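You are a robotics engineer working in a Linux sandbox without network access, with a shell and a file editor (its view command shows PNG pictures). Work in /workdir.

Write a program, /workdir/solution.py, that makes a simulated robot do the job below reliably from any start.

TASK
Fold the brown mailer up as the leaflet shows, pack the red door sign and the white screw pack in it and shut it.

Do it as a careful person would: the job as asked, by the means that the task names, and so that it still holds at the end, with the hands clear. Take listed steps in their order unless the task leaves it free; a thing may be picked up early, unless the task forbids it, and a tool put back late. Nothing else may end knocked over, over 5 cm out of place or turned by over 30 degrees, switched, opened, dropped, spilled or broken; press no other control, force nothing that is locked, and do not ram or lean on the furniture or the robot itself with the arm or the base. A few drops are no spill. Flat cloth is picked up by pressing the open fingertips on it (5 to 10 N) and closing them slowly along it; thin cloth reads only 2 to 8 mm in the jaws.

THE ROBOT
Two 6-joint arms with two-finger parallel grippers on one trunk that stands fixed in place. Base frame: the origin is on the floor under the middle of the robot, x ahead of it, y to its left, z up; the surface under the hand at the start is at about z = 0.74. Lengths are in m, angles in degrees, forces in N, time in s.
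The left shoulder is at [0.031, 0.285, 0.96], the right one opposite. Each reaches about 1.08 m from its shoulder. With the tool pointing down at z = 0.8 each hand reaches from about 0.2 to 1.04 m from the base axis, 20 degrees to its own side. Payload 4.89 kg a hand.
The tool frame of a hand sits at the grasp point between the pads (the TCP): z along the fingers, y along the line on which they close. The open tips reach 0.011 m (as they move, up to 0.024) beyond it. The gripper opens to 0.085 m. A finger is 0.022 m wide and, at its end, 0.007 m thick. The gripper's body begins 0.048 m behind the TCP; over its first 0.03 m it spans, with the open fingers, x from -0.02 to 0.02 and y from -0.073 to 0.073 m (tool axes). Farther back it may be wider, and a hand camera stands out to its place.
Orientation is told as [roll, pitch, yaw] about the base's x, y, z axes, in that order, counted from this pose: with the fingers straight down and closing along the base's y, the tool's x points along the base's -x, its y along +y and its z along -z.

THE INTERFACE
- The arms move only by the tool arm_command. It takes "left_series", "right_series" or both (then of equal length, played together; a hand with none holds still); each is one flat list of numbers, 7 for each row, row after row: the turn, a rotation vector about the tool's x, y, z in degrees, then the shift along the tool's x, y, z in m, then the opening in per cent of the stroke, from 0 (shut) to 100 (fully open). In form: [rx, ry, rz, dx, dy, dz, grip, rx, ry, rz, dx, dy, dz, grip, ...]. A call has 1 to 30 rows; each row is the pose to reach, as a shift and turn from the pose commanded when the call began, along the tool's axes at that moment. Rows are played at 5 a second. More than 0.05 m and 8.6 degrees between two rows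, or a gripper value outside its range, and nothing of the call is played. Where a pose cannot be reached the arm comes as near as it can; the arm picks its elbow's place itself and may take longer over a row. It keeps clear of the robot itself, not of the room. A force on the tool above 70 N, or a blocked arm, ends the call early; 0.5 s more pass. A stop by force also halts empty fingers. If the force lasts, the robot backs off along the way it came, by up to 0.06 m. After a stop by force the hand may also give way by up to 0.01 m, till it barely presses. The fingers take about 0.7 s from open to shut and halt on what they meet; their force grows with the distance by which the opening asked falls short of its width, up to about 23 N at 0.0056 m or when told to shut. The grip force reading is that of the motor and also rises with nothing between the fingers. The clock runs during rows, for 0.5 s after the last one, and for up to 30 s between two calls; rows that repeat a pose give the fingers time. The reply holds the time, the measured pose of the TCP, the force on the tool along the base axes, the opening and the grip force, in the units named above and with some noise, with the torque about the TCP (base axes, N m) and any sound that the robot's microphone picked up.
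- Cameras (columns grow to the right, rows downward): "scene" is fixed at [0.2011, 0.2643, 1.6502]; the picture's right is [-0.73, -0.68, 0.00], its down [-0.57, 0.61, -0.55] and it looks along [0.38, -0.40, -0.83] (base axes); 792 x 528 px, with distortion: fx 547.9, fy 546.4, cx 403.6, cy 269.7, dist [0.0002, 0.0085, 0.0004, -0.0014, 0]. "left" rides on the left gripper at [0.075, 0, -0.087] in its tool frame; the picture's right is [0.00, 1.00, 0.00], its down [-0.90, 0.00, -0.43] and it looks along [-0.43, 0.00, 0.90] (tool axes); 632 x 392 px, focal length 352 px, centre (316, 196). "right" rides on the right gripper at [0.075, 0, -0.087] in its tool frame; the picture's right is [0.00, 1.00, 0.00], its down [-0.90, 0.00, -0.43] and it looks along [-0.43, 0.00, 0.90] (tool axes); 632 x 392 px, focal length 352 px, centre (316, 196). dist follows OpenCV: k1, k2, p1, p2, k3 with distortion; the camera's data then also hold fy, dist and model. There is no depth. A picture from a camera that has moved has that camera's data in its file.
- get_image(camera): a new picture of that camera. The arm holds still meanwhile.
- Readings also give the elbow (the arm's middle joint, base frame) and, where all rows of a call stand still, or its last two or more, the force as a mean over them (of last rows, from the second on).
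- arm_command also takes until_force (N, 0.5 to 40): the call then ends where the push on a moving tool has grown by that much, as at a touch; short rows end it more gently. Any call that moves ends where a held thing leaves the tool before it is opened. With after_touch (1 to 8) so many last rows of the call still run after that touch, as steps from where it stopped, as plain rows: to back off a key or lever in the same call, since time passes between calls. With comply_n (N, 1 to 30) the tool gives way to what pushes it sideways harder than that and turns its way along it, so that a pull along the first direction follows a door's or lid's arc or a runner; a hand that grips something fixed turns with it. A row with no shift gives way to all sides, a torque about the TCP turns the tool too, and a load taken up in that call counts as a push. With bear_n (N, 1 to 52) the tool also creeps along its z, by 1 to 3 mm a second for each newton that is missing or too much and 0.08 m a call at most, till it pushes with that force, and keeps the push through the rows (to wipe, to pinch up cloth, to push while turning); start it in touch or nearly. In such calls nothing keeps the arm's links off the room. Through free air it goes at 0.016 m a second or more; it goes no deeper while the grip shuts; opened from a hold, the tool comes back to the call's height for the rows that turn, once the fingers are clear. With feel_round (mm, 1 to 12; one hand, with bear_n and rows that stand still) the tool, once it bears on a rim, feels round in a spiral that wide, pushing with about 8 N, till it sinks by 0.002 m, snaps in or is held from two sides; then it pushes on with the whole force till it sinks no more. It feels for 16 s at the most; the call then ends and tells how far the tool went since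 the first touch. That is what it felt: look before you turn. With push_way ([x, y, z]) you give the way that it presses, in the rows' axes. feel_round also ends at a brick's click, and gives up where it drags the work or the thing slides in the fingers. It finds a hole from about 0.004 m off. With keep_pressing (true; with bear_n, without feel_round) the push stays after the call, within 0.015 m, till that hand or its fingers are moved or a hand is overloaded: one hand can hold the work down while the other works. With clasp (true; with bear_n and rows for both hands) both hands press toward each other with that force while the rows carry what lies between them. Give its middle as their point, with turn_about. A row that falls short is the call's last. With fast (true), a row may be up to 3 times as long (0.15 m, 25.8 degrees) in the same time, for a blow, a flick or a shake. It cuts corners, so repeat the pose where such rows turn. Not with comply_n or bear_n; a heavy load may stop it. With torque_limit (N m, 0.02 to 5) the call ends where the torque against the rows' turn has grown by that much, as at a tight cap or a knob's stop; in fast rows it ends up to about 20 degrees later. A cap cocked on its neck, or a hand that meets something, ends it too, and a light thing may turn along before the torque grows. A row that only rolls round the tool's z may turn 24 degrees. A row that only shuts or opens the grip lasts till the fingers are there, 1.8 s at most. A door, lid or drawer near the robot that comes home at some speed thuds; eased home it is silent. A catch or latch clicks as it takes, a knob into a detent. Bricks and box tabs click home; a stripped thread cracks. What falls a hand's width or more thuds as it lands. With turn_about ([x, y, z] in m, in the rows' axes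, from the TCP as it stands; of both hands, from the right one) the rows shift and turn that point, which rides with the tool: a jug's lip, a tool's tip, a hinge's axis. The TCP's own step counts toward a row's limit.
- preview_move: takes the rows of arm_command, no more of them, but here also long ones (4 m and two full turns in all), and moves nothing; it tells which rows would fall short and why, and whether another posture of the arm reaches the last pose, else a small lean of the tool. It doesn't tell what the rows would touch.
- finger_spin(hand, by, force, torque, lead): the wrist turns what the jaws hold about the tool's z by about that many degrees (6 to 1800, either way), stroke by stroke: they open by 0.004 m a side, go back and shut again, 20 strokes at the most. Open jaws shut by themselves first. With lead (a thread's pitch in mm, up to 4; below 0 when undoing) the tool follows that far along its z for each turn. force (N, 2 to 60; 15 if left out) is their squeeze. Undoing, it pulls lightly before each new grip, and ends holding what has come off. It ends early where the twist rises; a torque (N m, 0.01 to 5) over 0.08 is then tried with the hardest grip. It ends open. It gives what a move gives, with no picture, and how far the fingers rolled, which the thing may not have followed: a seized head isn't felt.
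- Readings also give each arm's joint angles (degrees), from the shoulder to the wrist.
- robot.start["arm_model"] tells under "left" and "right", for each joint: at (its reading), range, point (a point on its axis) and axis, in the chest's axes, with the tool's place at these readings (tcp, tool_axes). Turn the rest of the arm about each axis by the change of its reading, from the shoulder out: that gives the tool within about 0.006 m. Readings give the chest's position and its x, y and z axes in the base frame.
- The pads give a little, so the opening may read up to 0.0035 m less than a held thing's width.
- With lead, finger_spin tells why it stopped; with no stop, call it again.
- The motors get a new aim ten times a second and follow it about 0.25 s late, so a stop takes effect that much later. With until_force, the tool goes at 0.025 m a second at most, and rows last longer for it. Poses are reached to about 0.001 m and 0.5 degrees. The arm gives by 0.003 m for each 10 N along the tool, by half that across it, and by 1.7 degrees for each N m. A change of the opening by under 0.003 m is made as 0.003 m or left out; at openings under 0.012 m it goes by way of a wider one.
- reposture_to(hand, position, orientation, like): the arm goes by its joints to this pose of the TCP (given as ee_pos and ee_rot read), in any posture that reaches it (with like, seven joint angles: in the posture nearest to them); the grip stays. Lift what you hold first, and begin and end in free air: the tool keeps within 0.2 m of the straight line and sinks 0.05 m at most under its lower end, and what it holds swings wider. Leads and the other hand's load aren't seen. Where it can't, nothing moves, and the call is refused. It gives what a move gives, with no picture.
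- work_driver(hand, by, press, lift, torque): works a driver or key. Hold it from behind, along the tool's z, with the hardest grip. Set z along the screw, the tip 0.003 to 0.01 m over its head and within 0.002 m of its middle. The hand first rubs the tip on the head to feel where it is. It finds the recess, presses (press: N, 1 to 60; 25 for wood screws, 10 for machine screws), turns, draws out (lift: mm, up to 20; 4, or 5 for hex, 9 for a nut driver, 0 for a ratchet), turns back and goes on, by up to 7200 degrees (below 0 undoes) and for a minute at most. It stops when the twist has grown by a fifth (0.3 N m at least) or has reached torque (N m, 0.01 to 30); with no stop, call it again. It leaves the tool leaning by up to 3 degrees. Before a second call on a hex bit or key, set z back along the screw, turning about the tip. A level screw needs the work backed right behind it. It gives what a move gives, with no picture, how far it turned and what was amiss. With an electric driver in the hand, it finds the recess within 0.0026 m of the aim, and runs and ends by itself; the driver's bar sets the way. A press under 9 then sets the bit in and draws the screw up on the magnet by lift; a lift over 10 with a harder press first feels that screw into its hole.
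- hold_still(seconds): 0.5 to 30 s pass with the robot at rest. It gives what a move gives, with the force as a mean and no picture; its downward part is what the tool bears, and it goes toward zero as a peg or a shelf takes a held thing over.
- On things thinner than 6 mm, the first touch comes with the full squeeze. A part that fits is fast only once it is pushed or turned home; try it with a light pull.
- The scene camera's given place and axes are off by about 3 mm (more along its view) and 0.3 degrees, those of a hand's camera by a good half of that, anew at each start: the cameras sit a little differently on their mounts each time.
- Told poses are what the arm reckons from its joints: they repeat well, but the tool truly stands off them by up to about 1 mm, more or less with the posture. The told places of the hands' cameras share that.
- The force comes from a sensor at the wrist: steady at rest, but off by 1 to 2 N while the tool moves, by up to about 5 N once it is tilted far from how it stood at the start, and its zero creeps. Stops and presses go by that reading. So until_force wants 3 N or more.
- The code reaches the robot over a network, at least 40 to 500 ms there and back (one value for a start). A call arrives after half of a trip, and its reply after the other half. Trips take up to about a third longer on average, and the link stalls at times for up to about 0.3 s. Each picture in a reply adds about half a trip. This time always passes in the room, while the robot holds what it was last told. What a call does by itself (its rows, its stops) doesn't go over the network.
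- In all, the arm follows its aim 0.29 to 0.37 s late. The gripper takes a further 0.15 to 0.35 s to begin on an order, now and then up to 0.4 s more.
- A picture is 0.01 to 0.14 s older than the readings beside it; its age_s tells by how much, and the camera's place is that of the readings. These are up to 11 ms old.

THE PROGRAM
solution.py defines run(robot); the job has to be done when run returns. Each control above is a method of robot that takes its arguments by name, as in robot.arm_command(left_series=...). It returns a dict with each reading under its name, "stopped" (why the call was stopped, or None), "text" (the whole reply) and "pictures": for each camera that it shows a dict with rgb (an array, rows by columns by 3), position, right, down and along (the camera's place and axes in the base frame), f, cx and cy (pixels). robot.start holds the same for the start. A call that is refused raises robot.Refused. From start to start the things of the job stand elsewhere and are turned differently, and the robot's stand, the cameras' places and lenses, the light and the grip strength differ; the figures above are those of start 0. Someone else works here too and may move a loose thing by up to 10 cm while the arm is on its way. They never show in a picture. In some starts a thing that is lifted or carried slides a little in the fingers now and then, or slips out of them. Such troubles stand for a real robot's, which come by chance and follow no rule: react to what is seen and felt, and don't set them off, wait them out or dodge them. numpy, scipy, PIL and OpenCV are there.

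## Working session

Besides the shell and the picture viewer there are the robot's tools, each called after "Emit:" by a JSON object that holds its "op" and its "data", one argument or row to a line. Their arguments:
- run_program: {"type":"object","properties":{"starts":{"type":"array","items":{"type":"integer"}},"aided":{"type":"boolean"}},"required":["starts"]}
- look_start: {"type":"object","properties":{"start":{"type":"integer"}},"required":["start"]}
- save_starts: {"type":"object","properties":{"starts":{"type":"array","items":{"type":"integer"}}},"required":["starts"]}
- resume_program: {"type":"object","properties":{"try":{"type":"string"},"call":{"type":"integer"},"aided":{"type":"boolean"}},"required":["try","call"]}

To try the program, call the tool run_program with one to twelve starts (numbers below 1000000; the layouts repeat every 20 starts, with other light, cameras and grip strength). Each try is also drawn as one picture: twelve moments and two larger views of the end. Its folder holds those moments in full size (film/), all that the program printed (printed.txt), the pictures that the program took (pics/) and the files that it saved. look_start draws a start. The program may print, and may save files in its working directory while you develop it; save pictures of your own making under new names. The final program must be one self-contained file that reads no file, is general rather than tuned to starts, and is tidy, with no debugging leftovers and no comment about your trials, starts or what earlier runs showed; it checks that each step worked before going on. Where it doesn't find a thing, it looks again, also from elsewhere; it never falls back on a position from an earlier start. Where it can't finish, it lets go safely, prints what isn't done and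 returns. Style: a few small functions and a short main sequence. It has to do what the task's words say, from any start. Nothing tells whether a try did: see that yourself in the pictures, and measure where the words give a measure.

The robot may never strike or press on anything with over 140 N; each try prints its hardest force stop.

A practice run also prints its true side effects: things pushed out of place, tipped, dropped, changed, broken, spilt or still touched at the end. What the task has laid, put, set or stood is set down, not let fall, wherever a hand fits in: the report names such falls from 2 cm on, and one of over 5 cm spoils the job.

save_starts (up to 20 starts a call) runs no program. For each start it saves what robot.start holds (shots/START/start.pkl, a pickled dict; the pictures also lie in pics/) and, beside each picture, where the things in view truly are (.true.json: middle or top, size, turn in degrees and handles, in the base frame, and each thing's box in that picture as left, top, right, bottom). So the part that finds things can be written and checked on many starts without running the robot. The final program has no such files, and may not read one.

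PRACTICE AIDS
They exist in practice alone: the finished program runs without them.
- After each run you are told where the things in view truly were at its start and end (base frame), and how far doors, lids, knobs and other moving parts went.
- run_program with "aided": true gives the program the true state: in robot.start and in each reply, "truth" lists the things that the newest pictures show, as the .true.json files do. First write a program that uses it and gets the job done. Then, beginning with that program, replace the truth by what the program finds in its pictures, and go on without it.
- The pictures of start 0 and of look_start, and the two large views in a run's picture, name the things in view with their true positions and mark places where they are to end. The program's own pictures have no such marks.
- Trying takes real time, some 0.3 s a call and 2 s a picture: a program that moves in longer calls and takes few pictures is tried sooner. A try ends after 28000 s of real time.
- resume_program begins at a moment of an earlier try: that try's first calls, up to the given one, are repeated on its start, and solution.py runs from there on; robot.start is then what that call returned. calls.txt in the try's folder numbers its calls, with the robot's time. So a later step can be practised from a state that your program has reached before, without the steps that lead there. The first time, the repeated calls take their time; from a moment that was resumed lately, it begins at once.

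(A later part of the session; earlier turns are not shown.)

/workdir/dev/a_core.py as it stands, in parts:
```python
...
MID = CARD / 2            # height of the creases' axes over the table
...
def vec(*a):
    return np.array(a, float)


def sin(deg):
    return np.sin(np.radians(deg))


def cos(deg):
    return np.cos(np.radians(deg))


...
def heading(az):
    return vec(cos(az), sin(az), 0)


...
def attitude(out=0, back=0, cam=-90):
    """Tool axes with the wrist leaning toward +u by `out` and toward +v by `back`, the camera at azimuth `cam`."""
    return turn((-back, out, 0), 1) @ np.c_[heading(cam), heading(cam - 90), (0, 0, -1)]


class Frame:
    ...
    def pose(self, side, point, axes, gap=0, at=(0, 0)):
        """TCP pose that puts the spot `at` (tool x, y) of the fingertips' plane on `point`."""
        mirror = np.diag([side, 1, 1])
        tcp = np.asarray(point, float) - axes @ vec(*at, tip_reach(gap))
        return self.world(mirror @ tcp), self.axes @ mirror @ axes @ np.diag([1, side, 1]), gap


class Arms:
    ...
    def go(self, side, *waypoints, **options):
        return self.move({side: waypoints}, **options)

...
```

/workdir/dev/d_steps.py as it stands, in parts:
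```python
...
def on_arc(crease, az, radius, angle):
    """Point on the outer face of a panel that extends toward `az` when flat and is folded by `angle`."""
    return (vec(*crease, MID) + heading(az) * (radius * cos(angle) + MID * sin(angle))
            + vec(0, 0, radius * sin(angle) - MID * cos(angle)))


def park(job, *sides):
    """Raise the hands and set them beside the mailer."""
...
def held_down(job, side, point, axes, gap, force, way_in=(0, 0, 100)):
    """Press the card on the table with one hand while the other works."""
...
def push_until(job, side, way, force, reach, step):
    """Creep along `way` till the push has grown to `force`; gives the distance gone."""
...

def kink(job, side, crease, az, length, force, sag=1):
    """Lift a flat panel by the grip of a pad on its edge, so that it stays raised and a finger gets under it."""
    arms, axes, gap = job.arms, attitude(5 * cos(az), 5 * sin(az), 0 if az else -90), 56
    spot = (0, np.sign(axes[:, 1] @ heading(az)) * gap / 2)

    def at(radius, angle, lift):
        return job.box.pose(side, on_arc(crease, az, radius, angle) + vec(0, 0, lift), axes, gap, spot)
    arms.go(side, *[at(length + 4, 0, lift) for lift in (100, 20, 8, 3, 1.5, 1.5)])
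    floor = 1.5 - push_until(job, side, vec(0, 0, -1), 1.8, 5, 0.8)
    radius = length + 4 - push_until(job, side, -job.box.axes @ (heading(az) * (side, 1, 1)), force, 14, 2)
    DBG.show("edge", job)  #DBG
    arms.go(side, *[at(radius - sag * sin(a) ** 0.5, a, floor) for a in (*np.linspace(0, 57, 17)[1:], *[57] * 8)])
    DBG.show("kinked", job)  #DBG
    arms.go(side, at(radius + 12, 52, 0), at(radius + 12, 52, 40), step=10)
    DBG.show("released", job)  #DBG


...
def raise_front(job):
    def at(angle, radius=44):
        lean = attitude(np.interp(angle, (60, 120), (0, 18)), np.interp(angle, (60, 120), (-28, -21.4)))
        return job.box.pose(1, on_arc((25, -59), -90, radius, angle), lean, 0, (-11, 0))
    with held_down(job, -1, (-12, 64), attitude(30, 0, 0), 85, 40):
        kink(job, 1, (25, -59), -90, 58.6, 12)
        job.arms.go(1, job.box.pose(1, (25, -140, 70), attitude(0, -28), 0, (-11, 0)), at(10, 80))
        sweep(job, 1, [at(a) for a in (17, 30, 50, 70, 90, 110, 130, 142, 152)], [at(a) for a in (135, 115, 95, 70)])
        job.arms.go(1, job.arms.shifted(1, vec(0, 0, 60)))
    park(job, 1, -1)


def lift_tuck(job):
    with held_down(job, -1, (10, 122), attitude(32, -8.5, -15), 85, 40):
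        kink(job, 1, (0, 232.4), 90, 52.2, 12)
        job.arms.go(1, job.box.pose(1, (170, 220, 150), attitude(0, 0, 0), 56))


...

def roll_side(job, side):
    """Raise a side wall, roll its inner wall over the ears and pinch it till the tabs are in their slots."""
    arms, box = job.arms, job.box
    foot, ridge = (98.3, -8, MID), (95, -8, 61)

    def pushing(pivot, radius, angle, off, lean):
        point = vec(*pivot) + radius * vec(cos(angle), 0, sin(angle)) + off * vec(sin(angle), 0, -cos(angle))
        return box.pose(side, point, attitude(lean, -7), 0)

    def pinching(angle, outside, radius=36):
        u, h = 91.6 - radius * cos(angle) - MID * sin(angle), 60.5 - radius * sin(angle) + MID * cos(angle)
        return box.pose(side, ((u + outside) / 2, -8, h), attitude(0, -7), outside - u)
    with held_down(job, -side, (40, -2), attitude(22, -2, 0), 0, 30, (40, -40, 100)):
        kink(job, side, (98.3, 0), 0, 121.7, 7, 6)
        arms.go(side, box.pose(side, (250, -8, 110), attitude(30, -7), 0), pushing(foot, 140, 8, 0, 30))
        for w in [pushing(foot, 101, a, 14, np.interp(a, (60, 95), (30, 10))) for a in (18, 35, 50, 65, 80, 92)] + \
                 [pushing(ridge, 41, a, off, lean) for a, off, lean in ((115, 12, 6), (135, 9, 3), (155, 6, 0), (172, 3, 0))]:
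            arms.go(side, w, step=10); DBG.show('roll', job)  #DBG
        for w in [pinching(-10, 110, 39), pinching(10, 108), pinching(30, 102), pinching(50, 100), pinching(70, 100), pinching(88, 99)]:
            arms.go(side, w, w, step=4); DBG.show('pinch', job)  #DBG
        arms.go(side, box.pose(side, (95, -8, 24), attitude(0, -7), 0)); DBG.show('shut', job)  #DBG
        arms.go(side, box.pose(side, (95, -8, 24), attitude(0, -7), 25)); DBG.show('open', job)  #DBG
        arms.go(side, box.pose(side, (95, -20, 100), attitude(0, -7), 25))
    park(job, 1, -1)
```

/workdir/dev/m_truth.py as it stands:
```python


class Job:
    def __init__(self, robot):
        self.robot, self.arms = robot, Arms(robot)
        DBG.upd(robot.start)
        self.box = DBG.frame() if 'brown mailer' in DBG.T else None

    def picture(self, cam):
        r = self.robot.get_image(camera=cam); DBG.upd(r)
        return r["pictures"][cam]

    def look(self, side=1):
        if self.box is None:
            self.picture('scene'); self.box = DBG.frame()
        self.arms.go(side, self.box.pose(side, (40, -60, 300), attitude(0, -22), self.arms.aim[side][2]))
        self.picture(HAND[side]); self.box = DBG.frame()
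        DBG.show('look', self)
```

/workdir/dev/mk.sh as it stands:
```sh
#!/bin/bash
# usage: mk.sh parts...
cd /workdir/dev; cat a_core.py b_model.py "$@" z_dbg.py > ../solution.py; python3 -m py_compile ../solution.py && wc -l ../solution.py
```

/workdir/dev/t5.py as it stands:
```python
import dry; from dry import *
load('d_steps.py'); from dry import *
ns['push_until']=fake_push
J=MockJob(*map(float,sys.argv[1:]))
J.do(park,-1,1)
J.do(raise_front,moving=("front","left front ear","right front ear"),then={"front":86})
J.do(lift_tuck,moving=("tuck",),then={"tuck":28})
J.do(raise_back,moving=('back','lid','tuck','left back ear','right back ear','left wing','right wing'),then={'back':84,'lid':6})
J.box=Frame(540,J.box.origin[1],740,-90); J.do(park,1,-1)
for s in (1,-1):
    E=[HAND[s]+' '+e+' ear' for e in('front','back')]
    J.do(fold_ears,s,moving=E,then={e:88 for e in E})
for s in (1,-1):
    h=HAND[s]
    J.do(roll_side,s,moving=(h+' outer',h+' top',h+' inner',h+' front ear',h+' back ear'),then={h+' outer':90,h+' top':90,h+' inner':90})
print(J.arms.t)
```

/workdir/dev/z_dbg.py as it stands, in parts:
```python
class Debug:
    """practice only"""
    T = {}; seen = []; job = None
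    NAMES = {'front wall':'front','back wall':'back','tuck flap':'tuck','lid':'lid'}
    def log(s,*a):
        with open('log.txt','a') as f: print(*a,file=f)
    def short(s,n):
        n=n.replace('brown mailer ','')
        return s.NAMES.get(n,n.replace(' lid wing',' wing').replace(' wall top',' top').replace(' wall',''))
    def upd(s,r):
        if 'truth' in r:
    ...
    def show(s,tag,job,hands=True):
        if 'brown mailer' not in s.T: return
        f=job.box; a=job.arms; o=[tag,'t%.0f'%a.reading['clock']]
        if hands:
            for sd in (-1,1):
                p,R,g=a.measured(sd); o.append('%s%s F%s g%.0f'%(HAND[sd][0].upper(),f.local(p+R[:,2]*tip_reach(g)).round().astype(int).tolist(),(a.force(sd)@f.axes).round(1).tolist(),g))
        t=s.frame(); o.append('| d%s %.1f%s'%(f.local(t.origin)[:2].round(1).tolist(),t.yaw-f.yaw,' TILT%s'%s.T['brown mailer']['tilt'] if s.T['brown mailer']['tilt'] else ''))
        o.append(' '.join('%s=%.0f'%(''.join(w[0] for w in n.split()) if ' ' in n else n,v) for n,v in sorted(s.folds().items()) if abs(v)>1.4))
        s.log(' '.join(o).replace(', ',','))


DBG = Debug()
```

```bash
cd /workdir; cat $(ls -d runs/* | tail -1)/log.txt | cut -c1-220
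```

```text
look t84 L[-260,-40,199] F[-0.1,-0.1,-0.4] g85 R[39,-61,299] F[0.3,2.1,-0.5] g0 | d[0.0,0.0] 0.0 front=85 lfe=-10 rfe=-10
hold t91 L[-170,1,6] F[-3.3,-6.3,38.9] g85 R[39,-61,300] F[0.7,1.9,0.0] g0 | d[-0.1,-0.1] 0.0 front=85 lfe=-10 rfe=-10
back1 t97 L[-170,1,6] F[-3.0,-5.9,39.3] g85 R[21,280,3] F[-0.0,6.6,8.2] g0 | d[-0.0,0.1] 0.1 front=85 lfe=-10 tuck=34
back10 t98 L[-170,1,6] F[-2.6,-5.6,39.0] g85 R[21,274,32] F[-0.8,-0.3,0.6] g0 | d[0.2,-0.2] -0.1 back=5 front=85 lfe=-10 lid=4 tuck=33
back20 t100 L[-170,1,6] F[-2.6,-6.1,39.5] g85 R[20,266,67] F[-0.9,0.0,0.6] g0 | d[0.2,-0.1] -0.1 TILT1 back=9 front=85 lfe=-10 li=2 lid=8 tuck=33
back30 t101 L[-170,1,6] F[-2.8,-6.1,39.4] g85 R[20,250,99] F[-1.1,0.9,0.4] g0 | d[0.2,-0.2] -0.1 TILT2 back=14 front=85 lfe=-10 li=2 lid=12 tuck=34
back42 t103 L[-170,1,6] F[-2.5,-5.9,39.5] g85 R[20,225,135] F[-1.7,0.6,-0.4] g0 | d[0.2,-0.2] -0.1 TILT2 back=25 front=85 lfe=-10 li=2 lid=13 tuck=36
back55 t104 L[-170,1,6] F[-3.1,-5.7,39.6] g85 R[20,189,167] F[-1.3,1.0,-0.1] g0 | d[0.2,-0.1] -0.1 TILT2 back=39 front=85 lfe=-10 li=2 lid=14 tuck=35
back70 t106 L[-170,1,6] F[-3.3,-5.0,39.1] g85 R[20,142,194] F[-0.4,0.5,1.0] g0 | d[0.2,-0.2] -0.1 TILT1 back=54 front=85 lfe=-10 lid=13 tuck=35
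back85 t108 L[-170,1,6] F[-2.5,-5.6,39.4] g85 R[20,88,207] F[-0.6,0.8,0.5] g0 | d[0.2,-0.2] -0.1 back=70 front=85 lfe=-10 lid=12 tuck=34
back100 t110 L[-170,1,6] F[-2.9,-4.5,38.6] g85 R[20,34,206] F[0.0,1.2,0.8] g0 | d[0.2,-0.2] -0.1 back=86 front=85 lfe=-10 lid=11 tuck=34
back112 t112 L[-170,1,6] F[0.1,-4.2,38.6] g85 R[20,-7,194] F[-0.3,0.6,1.5] g0 | d[0.2,-0.2] -0.1 back=99 front=85 lfe=-10 lid=10 rfe=-10 tuck=33
back124 t114 L[-170,1,6] F[-0.5,-4.0,39.0] g85 R[20,-47,175] F[-0.7,1.1,1.4] g0 | d[0.2,-0.2] -0.1 back=112 front=85 lfe=-10 lid=9 rfe=-10 tuck=33
back136 t115 L[-170,1,6] F[-0.4,-4.1,39.2] g85 R[20,-80,147] F[-0.1,0.7,1.2] g0 | d[0.2,-0.2] -0.1 back=124 front=85 lfe=-10 lid=9 rfe=-10 tuck=32
back148 t117 L[-170,1,6] F[-0.3,-4.1,38.9] g85 R[20,-108,114] F[-0.3,1.2,0.9] g0 | d[0.2,-0.2] -0.1 back=135 front=85 lfe=-10 lid=10 rfe=-10 tuck=32
swept t118 L[-170,1,6] F[0.2,-4.3,39.0] g85 R[20,-128,76] F[0.0,0.6,2.0] g0 | d[0.2,-0.2] -0.1 back=138 front=85 lbe=-4 lfe=-10 lid=22 rfe=-10 tuck=34
released t129 L[-170,1,6] F[0.4,-4.2,39.7] g85 R[20,142,194] F[-0.2,-0.8,1.2] g0 | d[0.2,0.7] 0.2 back=81 front=85 lfe=-10 lid=10 tuck=27
look t139 L[-261,-40,199] F[-0.3,-0.4,-0.2] g85 R[39,-61,299] F[0.9,2.0,0.5] g0 | d[0.0,0.0] 0.0 back=81 front=85 lfe=-10 lid=10 rfe=-10 tuck=27
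slide t146 L[-172,1,13] F[-0.4,-0.2,0.2] g85 R[172,-2,14] F[-0.1,0.5,0.5] g85 | d[-0.1,-0.5] -0.2 lfe=-10 rfe=-10
slide t148 L[-171,1,6] F[-0.3,-2.2,13.6] g85 R[172,-1,5] F[-0.7,-2.1,12.1] g85 | d[-0.1,-0.5] -0.2 lfe=-10 rfe=-10
slide t152 L[-169,66,5] F[-1.5,-6.6,12.9] g85 R[174,54,5] F[-0.5,-3.7,10.3] g85 | d[2.4,48.5] -2.0 lfe=-10 rfe=-10
   ! ['stopped in row 3 (left hand): the held thing left the tool; the commanded pose is now the measured one']
slide t155 L[-170,67,36] F[0.2,0.3,-0.5] g85 R[173,56,35] F[0.1,0.2,0.3] g85 | d[2.5,49.5] -2.0 lfe=-10 rfe=-10
look t161 L[-259,-98,200] F[0.1,0.2,-0.4] g85 R[40,-109,300] F[0.7,2.4,-0.7] g85 | d[0.0,0.0] 0.0 back=78 front=85 lfe=-10 lid=9 rfe=-10 tuck=27
hold t169 L[-170,1,6] F[-0.7,-8.3,36.2] g85 R[260,-41,200] F[0.4,0.6,0.7] g85 | d[-0.0,0.0] 0.0 back=78 front=85 lfe=-10 lid=9 rfe=-10
swept t177 L[-170,1,6] F[-0.5,-6.8,35.2] g85 R[67,29,8] F[1.4,0.8,0.3] g0 | d[-0.1,-0.3] -0.2 back=76 front=85 lfe=-10 rbe=147 rfe=-10
released t186 L[-170,1,6] F[-1.5,-6.3,35.7] g85 R[123,29,8] F[-1.6,0.3,0.7] g0 | d[-0.1,-0.3] -0.2 lfe=-10 rbe=87 rfe=-10
swept t194 L[-170,1,6] F[0.4,-3.5,35.0] g85 R[67,-29,8] F[-0.1,0.8,0.8] g0 | d[-0.1,0.1] -0.2 back=76 front=83 lfe=-10 rbe=87 rfe=148
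released t203 L[-170,1,6] F[-0.2,-3.4,35.2] g85 R[124,-29,8] F[-0.5,1.6,0.1] g0 | d[-0.1,-0.0] -0.3 front=83 lfe=-10 rbe=87 rfe=87
hold t217 L[-260,-41,201] F[-0.2,-0.1,-0.6] g85 R[170,0,5] F[-3.1,-7.6,40.4] g85 | d[-0.1,0.1] 0.1 back=76 front=83 lfe=-10 lid=9 rbe=87 rfe=87
swept t224 L[-66,29,8] F[-0.7,-1.5,0.7] g0 R[170,0,5] F[-3.7,-6.2,40.5] g85 | d[-0.0,0.5] -0.1 back=76 front=83 lbe=147 lfe=-10 rbe=87 rfe=87
released t234 L[-123,30,7] F[0.1,-1.3,0.0] g0 R[170,0,5] F[-2.9,-6.4,39.9] g85 | d[-0.0,0.6] -0.1 lbe=86 lfe=-10 rbe=87 rfe=87
swept t242 L[-67,-28,9] F[-2.1,0.7,0.2] g0 R[170,1,5] F[-3.4,-5.4,39.7] g85 | d[0.2,0.8] -0.1 back=76 front=82 lbe=86 lfe=149 rbe=87 rfe=87
released t251 L[-124,-29,8] F[0.4,-0.1,-0.1] g0 R[170,1,5] F[-3.3,-4.7,39.7] g85 | d[0.3,0.8] -0.1 front=82 lbe=86 lfe=88 rbe=87 rfe=87
look t261 L[-260,-40,199] F[0.1,0.2,-0.4] g0 R[40,-61,300] F[0.8,2.1,0.7] g85 | d[0.0,0.0] 0.0 front=82 lbe=86 lfe=88 lid=9 rbe=87 rfe=87 tuck=27
hold t271 L[-30,-3,7] F[-2.4,-6.3,26.8] g0 R[260,-41,200] F[-0.2,0.2,1.1] g85 | d[0.2,-0.2] -0.3 back=76 front=82 lbe=86 lfe=88 lid=9 rbe=87 rfe=87
edge t281 L[-30,-2,7] F[-2.6,-5.4,27.2] g0 R[193,0,3] F[6.7,1.8,4.8] g57 | d[0.2,-0.1] -0.3 back=76 front=82 lbe=86 lfe=88 lid=9 rbe=87 rfe=87
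kinked t287 L[-30,-2,7] F[-2.6,-5.4,27.2] g0 R[134,-1,98] F[0.2,0.7,0.5] g56 | d[0.3,0.0] -0.4 back=76 front=82 lbe=86 lfe=88 lid=9 rbe=87 rfe=87 rt=2
released t289 L[-30,-2,7] F[-2.2,-4.6,26.3] g0 R[153,-1,147] F[0.7,0.7,0.1] g56 | d[0.1,0.0] -0.4 back=76 front=82 lbe=86 lfe=88 lid=9 rbe=87 rfe=87
roll t293 L[-30,-2,7] F[-1.7,-5.2,26.4] g0 R[199,-9,19] F[0.5,0.8,0.3] g0 | d[0.3,0.0] -0.4 back=76 front=82 lbe=86 lfe=88 lid=9 rbe=87 rfe=87 ri=-2 rt=2
roll t295 L[-30,-2,7] F[-2.4,-5.3,26.6] g0 R[189,-8,48] F[0.2,0.5,0.6] g0 | d[0.3,0.2] -0.3 back=76 front=82 lbe=86 lfe=88 lid=9 rbe=87 rfe=87 ri=-2 rt=2
roll t296 L[-30,-2,7] F[-2.0,-4.3,26.0] g0 R[174,-9,69] F[0.3,1.0,0.3] g0 | d[0.3,0.2] -0.3 back=76 front=82 lbe=86 lfe=88 rbe=87 rfe=87 ri=-2 rt=2
roll t298 L[-30,-2,7] F[-2.1,-4.5,26.4] g0 R[154,-9,87] F[0.1,0.3,0.2] g0 | d[0.3,0.2] -0.3 back=76 front=82 lbe=86 lfe=88 rbe=87 rfe=87 ri=-2 rt=2
roll t299 L[-30,-2,7] F[-2.0,-4.6,26.2] g0 R[129,-9,98] F[0.4,1.0,0.8] g0 | d[0.4,0.2] -0.3 back=76 front=82 lbe=86 lfe=88 lid=9 rbe=87 rfe=87 rt=2
roll t301 L[-30,-2,7] F[-1.8,-4.3,26.5] g0 R[109,-8,102] F[0.7,1.5,0.1] g0 | d[0.4,0.2] -0.3 back=76 front=82 lbe=86 lfe=88 lid=9 rbe=86 rfe=87 rt=2
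roll t302 L[-30,-2,7] F[-1.8,-5.1,27.0] g0 R[89,-9,103] F[0.9,1.4,0.3] g0 | d[0.4,0.2] -0.3 back=76 front=82 lbe=86 lfe=88 lid=9 rbe=86 rfe=87
roll t303 L[-30,-2,7] F[-1.5,-4.4,26.1] g0 R[73,-9,95] F[0.6,1.1,1.0] g0 | d[0.4,0.2] -0.3 back=76 front=82 lbe=86 lfe=88 lid=9 rbe=86 rfe=87 tuck=27
roll t305 L[-30,-2,7] F[-2.3,-4.4,26.3] g0 R[61,-9,84] F[1.0,1.2,0.8] g0 | d[0.4,0.3] -0.5 back=76 front=82 lbe=86 lfe=88 lid=9 rbe=86 rfe=87 tuck=27
roll t306 L[-30,-2,7] F[-1.2,-4.5,26.9] g0 R[55,-8,69] F[0.3,0.6,1.0] g0 | d[0.4,0.3] -0.5 back=76 front=82 lbe=86 lfe=88 lid=9 rbe=86 rfe=87
pinch t308 L[-30,-1,7] F[-2.0,-4.2,26.2] g0 R[82,-9,68] F[0.2,1.4,0.7] g57 | d[0.4,0.3] -0.5 back=76 front=82 lbe=86 lfe=88 lid=9 rbe=86 rfe=87 rt=2
pinch t310 L[-30,-1,7] F[-2.2,-4.3,26.1] g0 R[82,-9,55] F[0.8,1.4,0.4] g53 | d[0.4,0.3] -0.5 back=76 front=82 lbe=86 lfe=88 lid=9 rbe=86 rfe=87 rt=2
pinch t312 L[-29,-1,7] F[-1.7,-4.2,26.0] g0 R[81,-8,43] F[0.5,0.5,0.4] g42 | d[0.4,0.3] -0.5 back=76 front=82 lbe=86 lfe=88 lid=9 rbe=86 rfe=87 rt=2
pinch t313 L[-29,-1,7] F[-1.6,-3.6,26.2] g0 R[84,-8,33] F[0.2,0.7,0.9] g33 | d[0.5,0.3] -0.4 back=76 front=82 lbe=86 lfe=88 rbe=86 rfe=87 ri=-2 rt=2
pinch t315 L[-29,-1,7] F[-1.9,-3.9,26.2] g0 R[89,-8,27] F[0.2,0.7,0.5] g22 | d[0.5,0.7] -0.5 back=76 front=82 lbe=86 lfe=88 rbe=86 rfe=87 ri=-2 rt=2
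pinch t316 L[-29,-1,7] F[-1.7,-3.8,26.4] g0 R[94,-8,24] F[0.3,0.6,0.4] g10 | d[0.5,0.7] -0.5 back=76 front=82 lbe=86 lfe=88 rbe=86 rfe=88 ri=-2 rt=2
shut t318 L[-29,-1,7] F[-1.4,-3.8,26.1] g0 R[95,-9,24] F[0.1,1.2,0.7] g3 | d[0.5,0.7] -0.5 back=76 front=82 lbe=86 lfe=88 rbe=86 rfe=90 ri=-2 rt=2
open t319 L[-29,-1,7] F[-1.5,-3.9,26.6] g0 R[95,-9,24] F[0.7,0.8,0.0] g25 | d[0.5,0.7] -0.5 back=76 front=82 lbe=86 lfe=88 rbe=86 rfe=87 ri=-2 rt=2
look t330 L[-260,-42,200] F[-0.1,0.5,-0.8] g0 R[41,-60,300] F[1.1,2.2,0.1] g25 | d[0.0,0.0] 0.0 front=82 lbe=86 lfe=88 lid=9 rbe=86 rfe=87 tuck=27
hold t338 L[-260,-43,200] F[0.1,0.5,-0.9] g0 R[30,-2,6] F[1.2,-6.0,28.3] g0 | d[0.1,0.4] 0.0 back=76 front=82 lbe=86 lfe=88 lid=9 rbe=86 rfe=87 ri=-2 rt=2
edge t349 L[-192,0,3] F[-6.0,0.9,1.5] g58 R[30,-2,6] F[1.2,-5.2,27.6] g0 | d[0.1,0.6] 0.1 back=76 front=82 lbe=86 lfe=88 lid=9 rbe=86 rfe=87 rt=2
kinked t355 L[-133,0,98] F[-0.2,0.3,-0.5] g57 R[30,-2,6] F[0.6,-4.7,27.7] g0 | d[0.2,0.7] 0.1 back=76 front=82 lbe=86 lfe=88 lt=4 lid=9 rbe=86 rfe=87 rt=3
released t357 L[-152,0,146] F[-0.1,-0.2,-0.6] g57 R[30,-2,6] F[1.0,-4.9,27.5] g0 | d[0.1,0.7] 0.1 back=76 front=82 lbe=86 lfe=88 lid=9 rbe=86 rfe=87 ri=-2 rt=3
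roll t361 L[-199,-8,19] F[-0.5,-0.0,0.1] g0 R[30,-1,6] F[-1.1,-3.5,27.6] g0 | d[0.1,0.7] 0.1 back=76 front=82 lbe=86 lfe=88 li=-2 lt=4 lid=9 rbe=86 rfe=87 rt=3
roll t362 L[-189,-8,47] F[-0.1,-0.7,-1.0] g0 R[30,-1,6] F[-0.9,-3.9,28.0] g0 | d[0.1,0.9] 0.2 back=76 front=82 lbe=86 lfe=88 li=-2 lt=4 lid=9 rbe=86 rfe=87 rt=3
roll t364 L[-174,-8,69] F[0.4,-0.3,-0.8] g0 R[30,-1,6] F[-1.0,-3.3,27.8] g0 | d[0.1,0.9] 0.2 back=76 front=82 lbe=86 lfe=88 li=-2 lt=4 rbe=86 rfe=87 rt=3
roll t365 L[-154,-8,87] F[-0.6,-0.3,-0.7] g0 R[30,-1,6] F[-1.0,-3.1,28.2] g0 | d[0.1,0.9] 0.2 back=76 front=82 lbe=86 lfe=88 li=-2 lt=4 rbe=86 rfe=87 rt=3
roll t367 L[-130,-8,98] F[0.4,-0.2,-1.1] g0 R[30,-1,6] F[-1.2,-3.1,28.1] g0 | d[0.2,0.9] 0.1 back=76 front=82 lbe=86 lfe=88 lt=4 lid=9 rbe=86 rfe=87 rt=3
roll t368 L[-109,-9,103] F[0.3,0.4,-1.3] g0 R[30,-1,6] F[-1.5,-2.9,27.8] g0 | d[0.2,0.9] 0.1 back=76 front=82 lbe=86 lfe=88 lt=4 lid=9 rbe=86 rfe=87 rt=3
roll t370 L[-89,-8,103] F[-0.1,0.2,-1.0] g0 R[30,-1,6] F[-0.1,-2.5,28.1] g0 | d[0.2,0.9] 0.1 back=76 front=82 lbe=86 lfe=88 lid=9 rbe=86 rfe=87 rt=3
roll t371 L[-72,-8,96] F[-0.1,0.7,-1.1] g0 R[30,-1,6] F[0.3,-2.0,27.4] g0 | d[0.2,0.9] 0.1 back=76 front=82 lbe=86 lfe=88 lid=9 rbe=86 rfe=87 rt=3 tuck=27
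roll t372 L[-61,-8,84] F[-0.6,0.4,-0.6] g0 R[30,-1,6] F[0.3,-2.0,27.4] g0 | d[0.2,0.9] 0.1 back=76 front=82 lbe=86 lfe=88 lid=9 rbe=86 rfe=87 rt=3 tuck=27
roll t373 L[-55,-8,69] F[-0.1,0.3,-1.1] g0 R[30,-1,6] F[0.8,-2.2,27.7] g0 | d[0.2,0.9] 0.1 back=76 front=82 lbe=86 lfe=88 lid=9 rbe=86 rfe=87 rt=3
pinch t376 L[-82,-8,69] F[0.8,0.2,-0.5] g57 R[30,-1,6] F[1.0,-1.7,27.8] g0 | d[0.2,0.9] 0.1 back=76 front=82 lbe=86 lfe=88 lt=4 lid=9 rbe=86 rfe=87 rt=3
pinch t377 L[-82,-8,56] F[0.1,0.5,-0.6] g53 R[30,-1,6] F[0.6,-1.8,27.6] g0 | d[0.2,0.9] 0.1 back=76 front=82 lbe=86 lfe=88 lt=4 lid=9 rbe=86 rfe=87 rt=3
pinch t379 L[-81,-8,43] F[0.7,0.5,-0.5] g42 R[30,-1,6] F[0.6,-1.5,27.9] g0 | d[0.2,1.0] 0.3 back=76 front=82 lbe=86 lfe=88 lt=4 lid=9 rbe=86 rfe=87 rt=3
pinch t381 L[-84,-8,34] F[0.2,-0.1,-0.9] g33 R[30,-1,6] F[0.9,-1.4,27.6] g0 | d[0.1,1.0] 0.3 back=76 front=82 lbe=86 lfe=88 li=-2 lt=4 rbe=86 rfe=87 rt=3
pinch t382 L[-89,-8,26] F[0.3,0.5,-0.8] g22 R[30,-1,6] F[0.6,-1.7,27.7] g0 | d[0.1,1.0] 0.3 back=76 front=82 lbe=86 lfe=88 li=-2 lt=4 rbe=86 rfe=87 rt=3
pinch t383 L[-94,-8,24] F[0.4,-0.1,-1.1] g10 R[30,-1,6] F[0.5,-1.6,28.0] g0 | d[0.1,1.0] 0.3 back=76 front=82 lbe=86 lfe=88 li=-2 lt=4 rbe=86 rfe=87 rt=3
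shut t385 L[-95,-8,24] F[2.3,-0.1,0.8] g3 R[30,-1,6] F[0.4,-1.5,27.6] g0 | d[0.1,1.0] 0.3 back=76 front=82 lbe=86 lfe=90 li=-2 lt=4 rbe=86 rfe=87 rt=3
open t386 L[-95,-8,24] F[0.5,0.2,-1.0] g25 R[30,-1,6] F[0.3,-1.6,27.5] g0 | d[0.1,1.0] 0.3 back=76 front=82 lbe=86 lfe=88 li=-2 lt=4 rbe=86 rfe=87 rt=3
look t396 L[-259,-40,199] F[0.4,0.6,-0.7] g25 R[40,-61,301] F[1.0,2.1,0.3] g0 | d[0.0,0.0] 0.0 front=82 lbe=86 lfe=88 li=-2 lt=4 lid=9 rbe=86 rfe=87 tuck=27
```

```bash
cd /workdir/dev; awk '$2>255 && $2<285' ../runs/023_start3/calls.txt; cat > r2.py <<'E'


def test(job, side, force, pivot, sag):
    arms, axes, gap = job.arms, attitude(5, 0, -90), 56
    spot = (0, np.sign(axes[:, 1] @ heading(0)) * gap / 2)
    length = 220 - pivot
    def at(radius, angle, lift):
        return job.box.pose(side, on_arc((pivot, 0), 0, radius, angle) + vec(0, 0, lift), axes, gap, spot)
    with held_down(job, -side, (40, -2), attitude(22, -2, 0), 0, 30, (40, -40, 100)):
        arms.go(side, *[at(length + 5, 0, lift) for lift in (100, 20, 8, 3, 1.5, 1.5)]); DBG.show('above', job)
        floor = 1.5 - push_until(job, side, vec(0, 0, -1), 1.8, 5, 0.8); DBG.show('floor %.1f' % floor, job)
        radius = length + 5 - push_until(job, side, -job.box.axes @ vec(side, 0, 0), force, 14, 2)
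        DBG.show("edge %.1f" % radius, job)
        for y in (1, 2, 3, 4.5, 6, 8, 11, 15, 20, 26, 33, 40):
            a = np.degrees(np.arcsin(y / length))
            arms.go(side, *[at(radius - sag * y / 40, a, floor)] * 2); DBG.show('y%d' % y, job)
        arms.go(side, at(radius + 12, a, 0), at(radius + 12, a, 40), step=10); DBG.show('rel', job)
    park(job, 1, -1)


def run(robot):
    job = Job(robot)
    job.look(); park(job, 1)
    test(job, 1, 7, 98.3, 4)
    test(job, -1, 12, 160, 1)
E
sed -i "s/if abs(v)>1.4))/if abs(v)>0.9 and abs(v-s.last.get(n,999))>0.6)); s.last={**s.last,**{n:v for n,v in s.folds().items() if abs(v-s.last.get(n,999))>0.6}}/; s/T = {}; seen = \[\]; job = None/T = {}; seen = []; job = None; last = {}/" z_dbg.py
sed -i "s/f.local(p+R\[:,2\]\*tip_reach(g)).round().astype(int).tolist()/f.local(p+R[:,2]*tip_reach(g)).round(1).tolist()/; s/g%.0f'%(HAND/g%.1f'%(HAND/" z_dbg.py
./mk.sh d_steps.py m_truth.py r2.py
```

```text
99 255.7 s arm_command
100 259.1 s arm_command
101 261.4 s arm_command
102 261.6 s get_image
103 264.2 s arm_command
104 269.0 s arm_command
105 270.9 s arm_command
106 273.5 s arm_command
107 274.5 s arm_command
108 276.4 s arm_command
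109 277.4 s arm_command
110 278.4 s arm_command
111 279.4 s arm_command
112 280.4 s arm_command
113 281.4 s arm_command
445 ../solution.py
```

Emit:
{"op": "resume_program", "data": {
  "try": "023_start3",
  "call": 101,
  "aided": true
}}

```text
start 3: the program ran to its end; ended at 344 s after 52 calls; force stops 0; side effects: none; picture: runs/024_start3/film.png
truly, at the start (base frame, m): brown mailer middle [0.486, -0.084, 0.741], turned -88.0 degrees; red door sign middle [0.502, 0.289, 0.748], turned 66.0 degrees; brown mailer inside top [0.49, -0.084, 0.743], turned -88.0 degrees; white screw pack middle [0.503, -0.363, 0.748], turned -127.0 degrees; brown mailer right inner wall middle [0.491, -0.278, 0.741], turned to 0.0 degrees (shut 90.0, open 0.0); brown mailer right wall top middle [0.491, -0.245, 0.741], turned to 0.0 degrees (shut 90.0, open 0.0); brown mailer left lid wing middle [0.66, 0.029, 0.741], turned to 0.0 degrees (shut 90.0, open 0.0); brown mailer right outer wall middle [0.49, -0.212, 0.741], turned to -0.0 degrees (shut 90.0, open 0.0); brown mailer right back ear middle [0.577, -0.203, 0.741], turned to 0.0 degrees (shut 90.0, open 0.0); brown mailer left back ear middle [0.57, 0.039, 0.741], turned to 0.0 degrees (shut 90.0, open 0.0); brown mailer left inner wall middle [0.481, 0.109, 0.741], turned to 0.0 degrees (shut 90.0, open 0.0); brown mailer right front ear middle [0.402, -0.208, 0.741], turned to -0.0 degrees (shut 90.0, open 0.0); brown mailer right lid wing middle [0.666, -0.188, 0.741], turned to 0.0 degrees (shut 90.0, open 0.0); brown mailer left wall top middle [0.482, 0.076, 0.741], turned to 0.0 degrees (shut 90.0, open 0.0); brown mailer left outer wall middle [0.483, 0.044, 0.741], turned to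 -0.0 degrees (shut 90.0, open 0.0); orange t-shirt middle [0.647, -0.69, 0.775], its own corners (two of the hem, then the upper outer ends) [[0.567, -0.685, 0.742], [0.642, -0.667, 0.741], [0.664, -0.788, 0.741], [0.587, -0.617, 0.743]], the middle of its top edge [0.739, -0.742, 0.742], 17% lying open
truly, at the end (base frame, m): brown mailer middle [0.54, -0.086, 0.741], turned -90.0 degrees; red door sign middle [0.502, 0.289, 0.748], turned 66.0 degrees; brown mailer inside top [0.544, -0.086, 0.743], turned -90.0 degrees; white screw pack middle [0.503, -0.363, 0.748], turned -127.0 degrees; brown mailer left lid wing middle [0.618, 0.022, 0.857], turned to 0.1 degrees (shut 90.0, open 0.0); brown mailer right lid wing middle [0.618, -0.195, 0.857], turned to 0.1 degrees (shut 90.0, open 0.0); brown mailer left inner wall middle [0.54, 0.106, 0.745], turned to 7.4 degrees (shut 90.0, open 0.0); brown mailer right inner wall middle [0.539, -0.28, 0.742], turned to 0.2 degrees (shut 90.0, open 0.0); brown mailer left wall top middle [0.54, 0.074, 0.742], turned to -0.6 degrees (shut 90.0, open 0.0); brown mailer right wall top middle [0.539, -0.247, 0.742], turned to -0.0 degrees (shut 90.0, open 0.0); brown mailer left front ear middle [0.503, 0.01, 0.773], turned to 87.6 degrees (shut 90.0, open 0.0); brown mailer right front ear middle [0.502, -0.183, 0.773], turned to 87.0 degrees (shut 90.0, open 0.0); brown mailer left outer wall middle [0.54, 0.042, 0.742], turned to 0.2 degrees (shut 90.0, open 0.0); brown mailer left back ear middle [0.58, 0.01, 0.775], turned to 86.4 degrees (shut 90.0, open 0.0); brown mailer right outer wall middle [0.539, -0.214, 0.742], turned to 0.3 degrees (shut 90.0, open 0.0); brown mailer right back ear middle [0.58, -0.183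, 0.775], turned to 86.5 degrees (shut 90.0, open 0.0)
truly, parts that move: brown mailer right inner wall turns from 90 (shut) to 0 (open) degrees: 0 at the start, 0 to 13.9 on the way, 0.2 at the end; brown mailer right wall top turns from 90 (shut) to 0 (open) degrees: 0 at the start, -1.2 to 14.2 on the way, -0 at the end; brown mailer left lid wing turns from 90 (shut) to 0 (open) degrees: 0 at the start, 0 to 0.2 on the way, 0.1 at the end; brown mailer right outer wall turns from 90 (shut) to 0 (open) degrees: -0 at the start, -0 to 4.7 on the way, 0.3 at the end; brown mailer right back ear turns from 90 (shut) to 0 (open) degrees: 0 at the start, -1.1 to 147.4 on the way, 86.5 at the end; brown mailer left back ear turns from 90 (shut) to 0 (open) degrees: 0 at the start, -4.8 to 147 on the way, 86.4 at the end; brown mailer left inner wall turns from 90 (shut) to 0 (open) degrees: 0 at the start, 0 to 25.2 on the way, 7.4 at the end; brown mailer right front ear turns from 90 (shut) to 0 (open) degrees: -0 at the start, -9.7 to 148.3 on the way, 87 at the end
```

```bash
cd /workdir; cat $(ls -d runs/* | tail -1)/log.txt | cut -c1-220
```

```text
look t262 L[-259.7,-40.3,199.4] F[-0.0,0.2,-0.5] g0.0 R[40.6,-59.6,300.0] F[0.7,2.2,0.6] g84.8 | d[0.0,0.0] 0.0 front=82 lbe=86 lfe=88 lt=-1 lid=9 rbe=87 rfe=87 tuck=27
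hold t272 L[-30.7,-2.1,6.8] F[-2.7,-6.1,27.0] g0.0 R[260.0,-40.6,199.2] F[0.2,0.3,1.1] g84.8 | d[0.2,-0.3] -0.2 back=76
above t274 L[-30.6,-2.0,6.8] F[-2.7,-5.8,27.0] g0.0 R[196.4,-0.8,3.4] F[0.4,0.1,1.3] g55.9 | d[0.2,-0.1] -0.3 ri=1 rt=-1
floor 0.7 t276 L[-30.6,-2.0,6.8] F[-2.3,-5.5,26.9] g0.0 R[196.4,-0.2,2.8] F[0.3,0.8,5.0] g55.9 | d[0.2,-0.1] -0.3 
edge 121.0 t280 L[-30.6,-1.9,6.8] F[-2.7,-5.6,26.8] g0.0 R[192.6,-0.6,2.9] F[7.3,2.4,2.2] g56.7 | d[0.2,-0.1] -0.3 
y1 t282 L[-30.6,-1.8,6.8] F[-2.8,-5.6,27.1] g0.0 R[192.5,-0.6,2.9] F[7.4,2.6,2.0] g56.7 | d[0.2,-0.1] -0.3 
y2 t283 L[-30.6,-1.8,6.8] F[-3.3,-5.1,26.7] g0.0 R[192.3,-0.5,3.3] F[9.5,0.9,1.1] g56.7 | d[0.2,0.0] -0.4 
y3 t284 L[-30.7,-1.8,6.8] F[-2.7,-5.2,26.9] g0.0 R[192.4,-0.4,4.6] F[6.6,1.4,0.8] g56.7 | d[0.2,0.0] -0.4 
y4 t285 L[-30.7,-1.8,6.8] F[-3.1,-5.1,26.9] g0.0 R[192.2,-0.2,5.8] F[9.1,1.0,1.0] g56.7 | d[0.2,0.0] -0.4 rt=1
y6 t286 L[-30.7,-1.7,6.8] F[-3.1,-5.4,26.5] g0.0 R[192.2,-0.2,7.6] F[6.6,1.5,1.1] g56.7 | d[0.2,0.0] -0.4 ri=2 rt=2
y8 t288 L[-30.7,-1.7,6.8] F[-3.1,-5.0,27.1] g0.0 R[192.1,-0.4,9.4] F[9.0,0.6,1.4] g56.7 | d[0.2,0.0] -0.4 ri=3 rt=3
y11 t289 L[-30.7,-1.7,6.8] F[-3.4,-4.8,26.8] g0.0 R[191.3,-0.4,13.3] F[8.8,0.2,1.4] g56.7 | d[-0.0,0.1] -0.4 ri=5 rt=5
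y15 t290 L[-30.8,-1.6,6.8] F[-3.3,-4.7,26.8] g0.0 R[190.5,-0.3,16.8] F[8.2,0.0,1.6] g56.7 | d[-0.0,0.1] -0.4 ri=7 rt=7
y20 t291 L[-30.8,-1.6,6.8] F[-3.0,-4.8,26.7] g0.0 R[189.6,-0.3,21.7] F[7.0,-0.4,1.3] g56.7 | d[-0.0,0.0] -0.4 ri=8 rt=8
y26 t293 L[-30.8,-1.6,6.8] F[-3.5,-4.6,26.6] g0.0 R[187.4,-0.2,27.6] F[7.0,1.5,1.4] g56.7 | d[-0.0,0.0] -0.4 ri=11 rt=11
y33 t294 L[-30.8,-1.6,6.8] F[-3.5,-4.4,26.6] g0.0 R[185.7,-0.3,34.2] F[6.5,1.7,1.9] g56.7 | d[0.1,-0.0] -0.5 ri=12 ro=4 rt=12
y40 t295 L[-30.8,-1.4,6.9] F[-3.0,-4.6,26.6] g0.0 R[182.4,-0.2,40.7] F[6.8,2.0,2.6] g56.7 | d[0.1,-0.0] -0.5 ri=14 ro=5 rt=14
rel t297 L[-30.8,-1.4,6.9] F[-3.4,-4.1,26.6] g0.0 R[195.9,-0.2,84.4] F[0.4,0.4,0.4] g55.9 | d[-0.1,0.1] -0.4 
hold t309 L[-260.5,-41.3,201.5] F[-0.4,0.8,-0.6] g0.0 R[28.6,-2.0,6.4] F[0.7,-6.8,31.1] g0.0 | d[-0.4,0.1] -0.4 
above t312 L[-198.7,-0.5,5.1] F[0.4,0.2,-0.4] g56.4 R[28.6,-1.9,6.4] F[0.5,-6.6,31.1] g0.0 | d[-0.3,0.0] -0.4 
floor -0.9 t315 L[-198.2,0.0,3.3] F[0.3,-2.4,3.6] g56.4 R[28.6,-1.8,6.4] F[0.2,-6.1,30.8] g0.0 | d[-0.3,0.2] -0.3 
edge 55.6 t320 L[-192.1,0.0,3.0] F[-10.5,1.0,2.0] g58.0 R[28.7,-1.5,6.4] F[1.0,-5.8,31.1] g0.0 | d[-0.3,0.2] -0.3 
y1 t322 L[-192.1,0.0,3.0] F[-11.6,1.7,0.1] g58.0 R[28.7,-1.5,6.4] F[1.2,-5.8,31.2] g0.0 | d[-0.2,0.3] -0.2 
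y2 t323 L[-192.0,-0.1,3.8] F[-11.3,2.2,-0.5] g58.0 R[28.8,-1.4,6.4] F[1.6,-6.0,31.1] g0.0 | d[-0.2,0.3] -0.2 
y3 t324 L[-192.0,-0.1,3.8] F[-11.3,1.8,-0.3] g58.0 R[28.8,-1.4,6.4] F[1.6,-5.7,30.8] g0.0 | d[-0.2,0.3] -0.2 
y4 t325 L[-191.8,0.0,5.8] F[-9.1,0.3,-0.8] g57.7 R[28.9,-1.4,6.4] F[1.7,-5.6,31.0] g0.0 | d[-0.2,0.7] -0.2 lt=1
y6 t327 L[-191.9,-0.1,6.9] F[-9.4,0.4,-0.4] g57.7 R[28.8,-1.5,6.2] F[2.0,-5.2,30.5] g0.0 | d[-0.2,0.7] -0.2 li=2 lt=2
y8 t328 L[-191.4,-0.2,9.0] F[-10.2,2.4,0.2] g57.7 R[28.8,-1.5,6.2] F[2.0,-5.4,30.7] g0.0 | d[-0.2,0.7] -0.2 li=3 lt=3
y11 t329 L[-191.1,-0.1,12.1] F[-9.9,3.0,0.0] g57.7 R[29.0,-1.5,6.2] F[2.0,-5.4,30.8] g0.0 | d[0.1,0.7] -0.2 li=4 lt=4
y15 t330 L[-190.4,-0.3,15.8] F[-10.4,0.3,0.3] g57.7 R[29.0,-1.4,6.2] F[2.0,-4.8,30.8] g0.0 | d[0.1,0.7] -0.2 li=6 lt=6
y20 t331 L[-188.6,-0.3,20.9] F[-11.0,1.3,1.5] g58.0 R[29.1,-1.4,6.2] F[2.2,-4.9,30.7] g0.0 | d[0.2,0.7] -0.2 li=9 lt=8
y26 t333 L[-186.5,-0.2,26.9] F[-12.1,0.9,2.5] g58.0 R[29.1,-1.4,6.2] F[2.5,-4.8,31.0] g0.0 | d[0.2,0.7] -0.2 li=12 lt=11
y33 t334 L[-183.4,-0.1,33.2] F[-10.6,-1.8,3.1] g58.0 R[29.1,-1.3,6.2] F[2.5,-4.7,30.6] g0.0 | d[0.2,0.7] -0.2 li=16 lt=14
y40 t335 L[-178.2,-0.4,40.1] F[-10.1,-0.6,5.0] g58.0 R[29.2,-1.3,6.2] F[2.6,-4.5,30.8] g0.0 | d[0.3,0.7] -0.2 li=25
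rel t337 L[-184.0,-0.2,89.1] F[-0.5,0.4,-0.8] g56.4 R[29.1,-1.2,6.2] F[2.6,-4.8,30.3] g0.0 | d[0.2,0.7] -0.2 li=7
```

```bash
cd /workdir/dev; python3 - <<'E'
s=open('d_steps.py').read()
s=s.replace("def kink(job, side, crease, az, length, force, sag=1):","def kink(job, side, crease, az, length):")
s=s.replace("(heading(az) * (side, 1, 1)), force, 14, 2)","(heading(az) * (side, 1, 1)), 12, 14, 2)")
s=s.replace("at(radius - sag * sin(a) ** 0.5, a, floor) for a in (*np.linspace(0, 57, 17)[1:], *[57] * 8)","at(radius - sin(a), a, floor) for a in (*57 * np.linspace(0, 1, 23)[1:] ** 1.3, *[57] * 8)")
s=s.replace("58.6, 12)","58.6)").replace("52.2, 12)","52.2)")
a=s.index('def roll_side')
s=s[:a]+'''def roll_side(job, side):
    """Raise a side wall, roll its inner wall over the ears and pinch it till the tabs are in their slots."""
    arms, box = job.arms, job.box

    def pushing(outer, inner):
        off = np.interp(inner, (60, 90, 120, 150, 180), (14.3, 11.5, 7.5, 3.1, 1.4))
        point = on_arc((98.3, -8), 0, 62, outer) + 37 * vec(cos(inner), 0, sin(inner)) + off * vec(sin(inner), 0, -cos(inner))
        return box.pose(side, point, attitude(np.interp(inner, (60, 150), (30, 0)), -7), 0)

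    def pinching(angle, outside, radius=36):
        u, h = 91.6 - radius * cos(angle) - MID * sin(angle), 60.5 - radius * sin(angle) + MID * cos(angle)
        return box.pose(side, ((u + outside) / 2, -8, h), attitude(0, -7), outside - u)
    with held_down(job, -side, (40, -2), attitude(22, -2, 0), 0, 30, (40, -40, 100)):
        kink(job, side, (161, 0), 0, 59)
        arms.go(side, *[box.pose(side, (u, -8, h), attitude(30, -7), 0) for u, h in ((240, 90), (236, 8))])
        for w in [pushing(a, a + 58) for a in (0, 15, 30, 45, 60, 75, 92)] + [pushing(92, 162), pushing(92, 172)]:
            arms.go(side, w, step=10); DBG.show('roll', job)  #DBG
        for w in [pinching(-12, 110, 39), pinching(10, 108), pinching(30, 102), pinching(50, 100), pinching(70, 100), pinching(88, 99)]:
            arms.go(side, w, w, step=4); DBG.show('pinch', job)  #DBG
        arms.go(side, box.pose(side, (95, -8, 24), attitude(0, -7), 0)); DBG.show('shut', job)  #DBG
        arms.go(side, box.pose(side, (95, -8, 24), attitude(0, -7), 25)); DBG.show('open', job)  #DBG
        arms.go(side, box.pose(side, (95, -20, 100), attitude(0, -7), 25))
    park(job, 1, -1)
'''
open('d_steps.py','w').write(s)
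E
cat > r2.py <<'E'


def run(robot):
    job = Job(robot)
    job.look(); park(job, 1)
    for side in (1, -1):
        roll_side(job, side)
        job.look()
        park(job, 1)
E
python3 t5.py 486 -84 | tail -12; ./mk.sh d_steps.py m_truth.py r2.py
```

```text
      [44 s]
roll_side 1
   held_down:28<__enter__:141 l:lid/link 4@13/16
   held_down:30<__enter__:141 l:lid/link 4@0/5
   held_down:35<__exit__:148 l:lid/link 4@2/8
      [61 s]
roll_side -1
   held_down:28<__enter__:141 r:lid/link 4@13/16
   held_down:30<__enter__:141 r:lid/link 4@0/5
   held_down:35<__exit__:148 r:lid/link 4@2/8
      [61 s]
345.19999999999976
428 ../solution.py
```

Emit:
{"op": "resume_program", "data": {
  "try": "023_start3",
  "call": 101,
  "aided": true
}}

```text
start 3: the program crashed; ended at 314 s after 28 calls; force stops 1, the hardest at 73 N; side effects: mailer is still touched; mailer right inner is still touched; picture: runs/025_start3/film.png
truly, at the start (base frame, m): brown mailer middle [0.486, -0.084, 0.741], turned -88.0 degrees; red door sign middle [0.502, 0.289, 0.748], turned 66.0 degrees; brown mailer inside top [0.49, -0.084, 0.743], turned -88.0 degrees; white screw pack middle [0.503, -0.363, 0.748], turned -127.0 degrees; brown mailer right inner wall middle [0.491, -0.278, 0.741], turned to 0.0 degrees (shut 90.0, open 0.0); brown mailer right wall top middle [0.491, -0.245, 0.741], turned to 0.0 degrees (shut 90.0, open 0.0); brown mailer left lid wing middle [0.66, 0.029, 0.741], turned to 0.0 degrees (shut 90.0, open 0.0); brown mailer right outer wall middle [0.49, -0.212, 0.741], turned to -0.0 degrees (shut 90.0, open 0.0); brown mailer right back ear middle [0.577, -0.203, 0.741], turned to 0.0 degrees (shut 90.0, open 0.0);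 brown mailer left back ear middle [0.57, 0.039, 0.741], turned to 0.0 degrees (shut 90.0, open 0.0); brown mailer left inner wall middle [0.481, 0.109, 0.741], turned to 0.0 degrees (shut 90.0, open 0.0); brown mailer right front ear middle [0.402, -0.208, 0.741], turned to -0.0 degrees (shut 90.0, open 0.0); brown mailer right lid wing middle [0.666, -0.188, 0.741], turned to 0.0 degrees (shut 90.0, open 0.0); brown mailer left wall top middle [0.482, 0.076, 0.741], turned to 0.0 degrees (shut 90.0, open 0.0); brown mailer left outer wall middle [0.483, 0.044, 0.741], turned to -0.0 degrees (shut 90.0, open 0.0); orange t-shirt middle [0.647, -0.69, 0.775], its own corners (two of the hem, then the upper outer ends) [[0.567, -0.685, 0.742], [0.642, -0.667, 0.741], [0.664, -0.788, 0.741], [0.587, -0.617, 0.743]], the middle of its top edge [0.739, -0.742, 0.742], 17% lying open
truly, at the end (base frame, m): brown mailer middle [0.541, -0.077, 0.741], turned -90.0 degrees; red door sign middle [0.502, 0.289, 0.748], turned 66.0 degrees; brown mailer inside top [0.545, -0.077, 0.743], turned -90.0 degrees; white screw pack middle [0.502, -0.365, 0.748], turned -127.0 degrees; brown mailer right inner wall middle [0.541, -0.194, 0.798], turned to 106.9 degrees (shut 90.0, open 0.0); brown mailer right wall top middle [0.541, -0.219, 0.786], turned to 9.4 degrees (shut 90.0, open 0.0); brown mailer right front ear middle [0.504, -0.173, 0.773], turned to 86.9 degrees (shut 90.0, open 0.0); brown mailer right outer wall middle [0.541, -0.196, 0.762], turned to 44.4 degrees (shut 90.0, open 0.0); brown mailer right back ear middle [0.58, -0.178, 0.774], turned to 76.7 degrees (shut 90.0, open 0.0); brown mailer front wall middle [0.478, -0.077, 0.77], turned to 81.9 degrees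 (shut 90.0, open 0.0); brown mailer left front ear middle [0.504, 0.019, 0.773], turned to 87.3 degrees (shut 90.0, open 0.0); brown mailer back wall middle [0.606, -0.077, 0.771], turned to 78.6 degrees (shut 90.0, open 0.0); brown mailer left back ear middle [0.58, 0.02, 0.774], turned to 86.0 degrees (shut 90.0, open 0.0); brown mailer right lid wing middle [0.614, -0.186, 0.858], turned to 0.1 degrees (shut 90.0, open 0.0); brown mailer left outer wall middle [0.542, 0.051, 0.742], turned to 0.1 degrees (shut 90.0, open 0.0); brown mailer lid middle [0.614, -0.077, 0.857], turned to 9.0 degrees (shut 90.0, open 0.0)
truly, parts that move: brown mailer right inner wall turns from 90 (shut) to 0 (open) degrees: 0 at the start, 0 to 106.9 on the way, 106.9 at the end; brown mailer right wall top turns from 90 (shut) to 0 (open) degrees: 0 at the start, -1.1 to 12.4 on the way, 9.4 at the end; brown mailer left lid wing turns from 90 (shut) to 0 (open) degrees: 0 at the start, 0 to 0.1 on the way, 0.1 at the end; brown mailer right outer wall turns from 90 (shut) to 0 (open) degrees: -0 at the start, -0.1 to 73.4 on the way, 44.4 at the end; brown mailer right back ear turns from 90 (shut) to 0 (open) degrees: 0 at the start, 0 to 87.7 on the way, 76.7 at the end; brown mailer left back ear turns from 90 (shut) to 0 (open) degrees: 0 at the start, 0 to 86.4 on the way, 86 at the end; brown mailer left inner wall turns from 90 (shut) to 0 (open) degrees: 0 at the start, 0 to 0.9 on the way, 0.9 at the end; brown mailer right front ear turns from 90 (shut) to 0 (open) degrees: -0 at the start, -0 to 87.1 on the way, 86.9 at the end
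Traceback (most recent call last):
  File "solution.py", line 379, in run
    roll_side(job, side)
    ~~~~~~~~~^^^^^^^^^^^
  File "solution.py", line 350, in roll_side
    arms.go(side, w, w, step=4); DBG.show('pinch', job)  #DBG
    ~~~~~~~^^^^^^^^^^^^^^^^^^^^
  File "solution.py", line 137, in go
    return self.move({side: waypoints}, **options)
           ~~~~~~~~~^^^^^^^^^^^^^^^^^^^^^^^^^^^^^^
  File "solution.py", line 130, in move
    raise Failed("a move was stopped: " + why)
<run_path>.Failed: a move was stopped: stopped in row 3 (right hand): the force on the tool passed its limit at 73 N (the readings are from after the stop); the commanded pose is now the measured one
```

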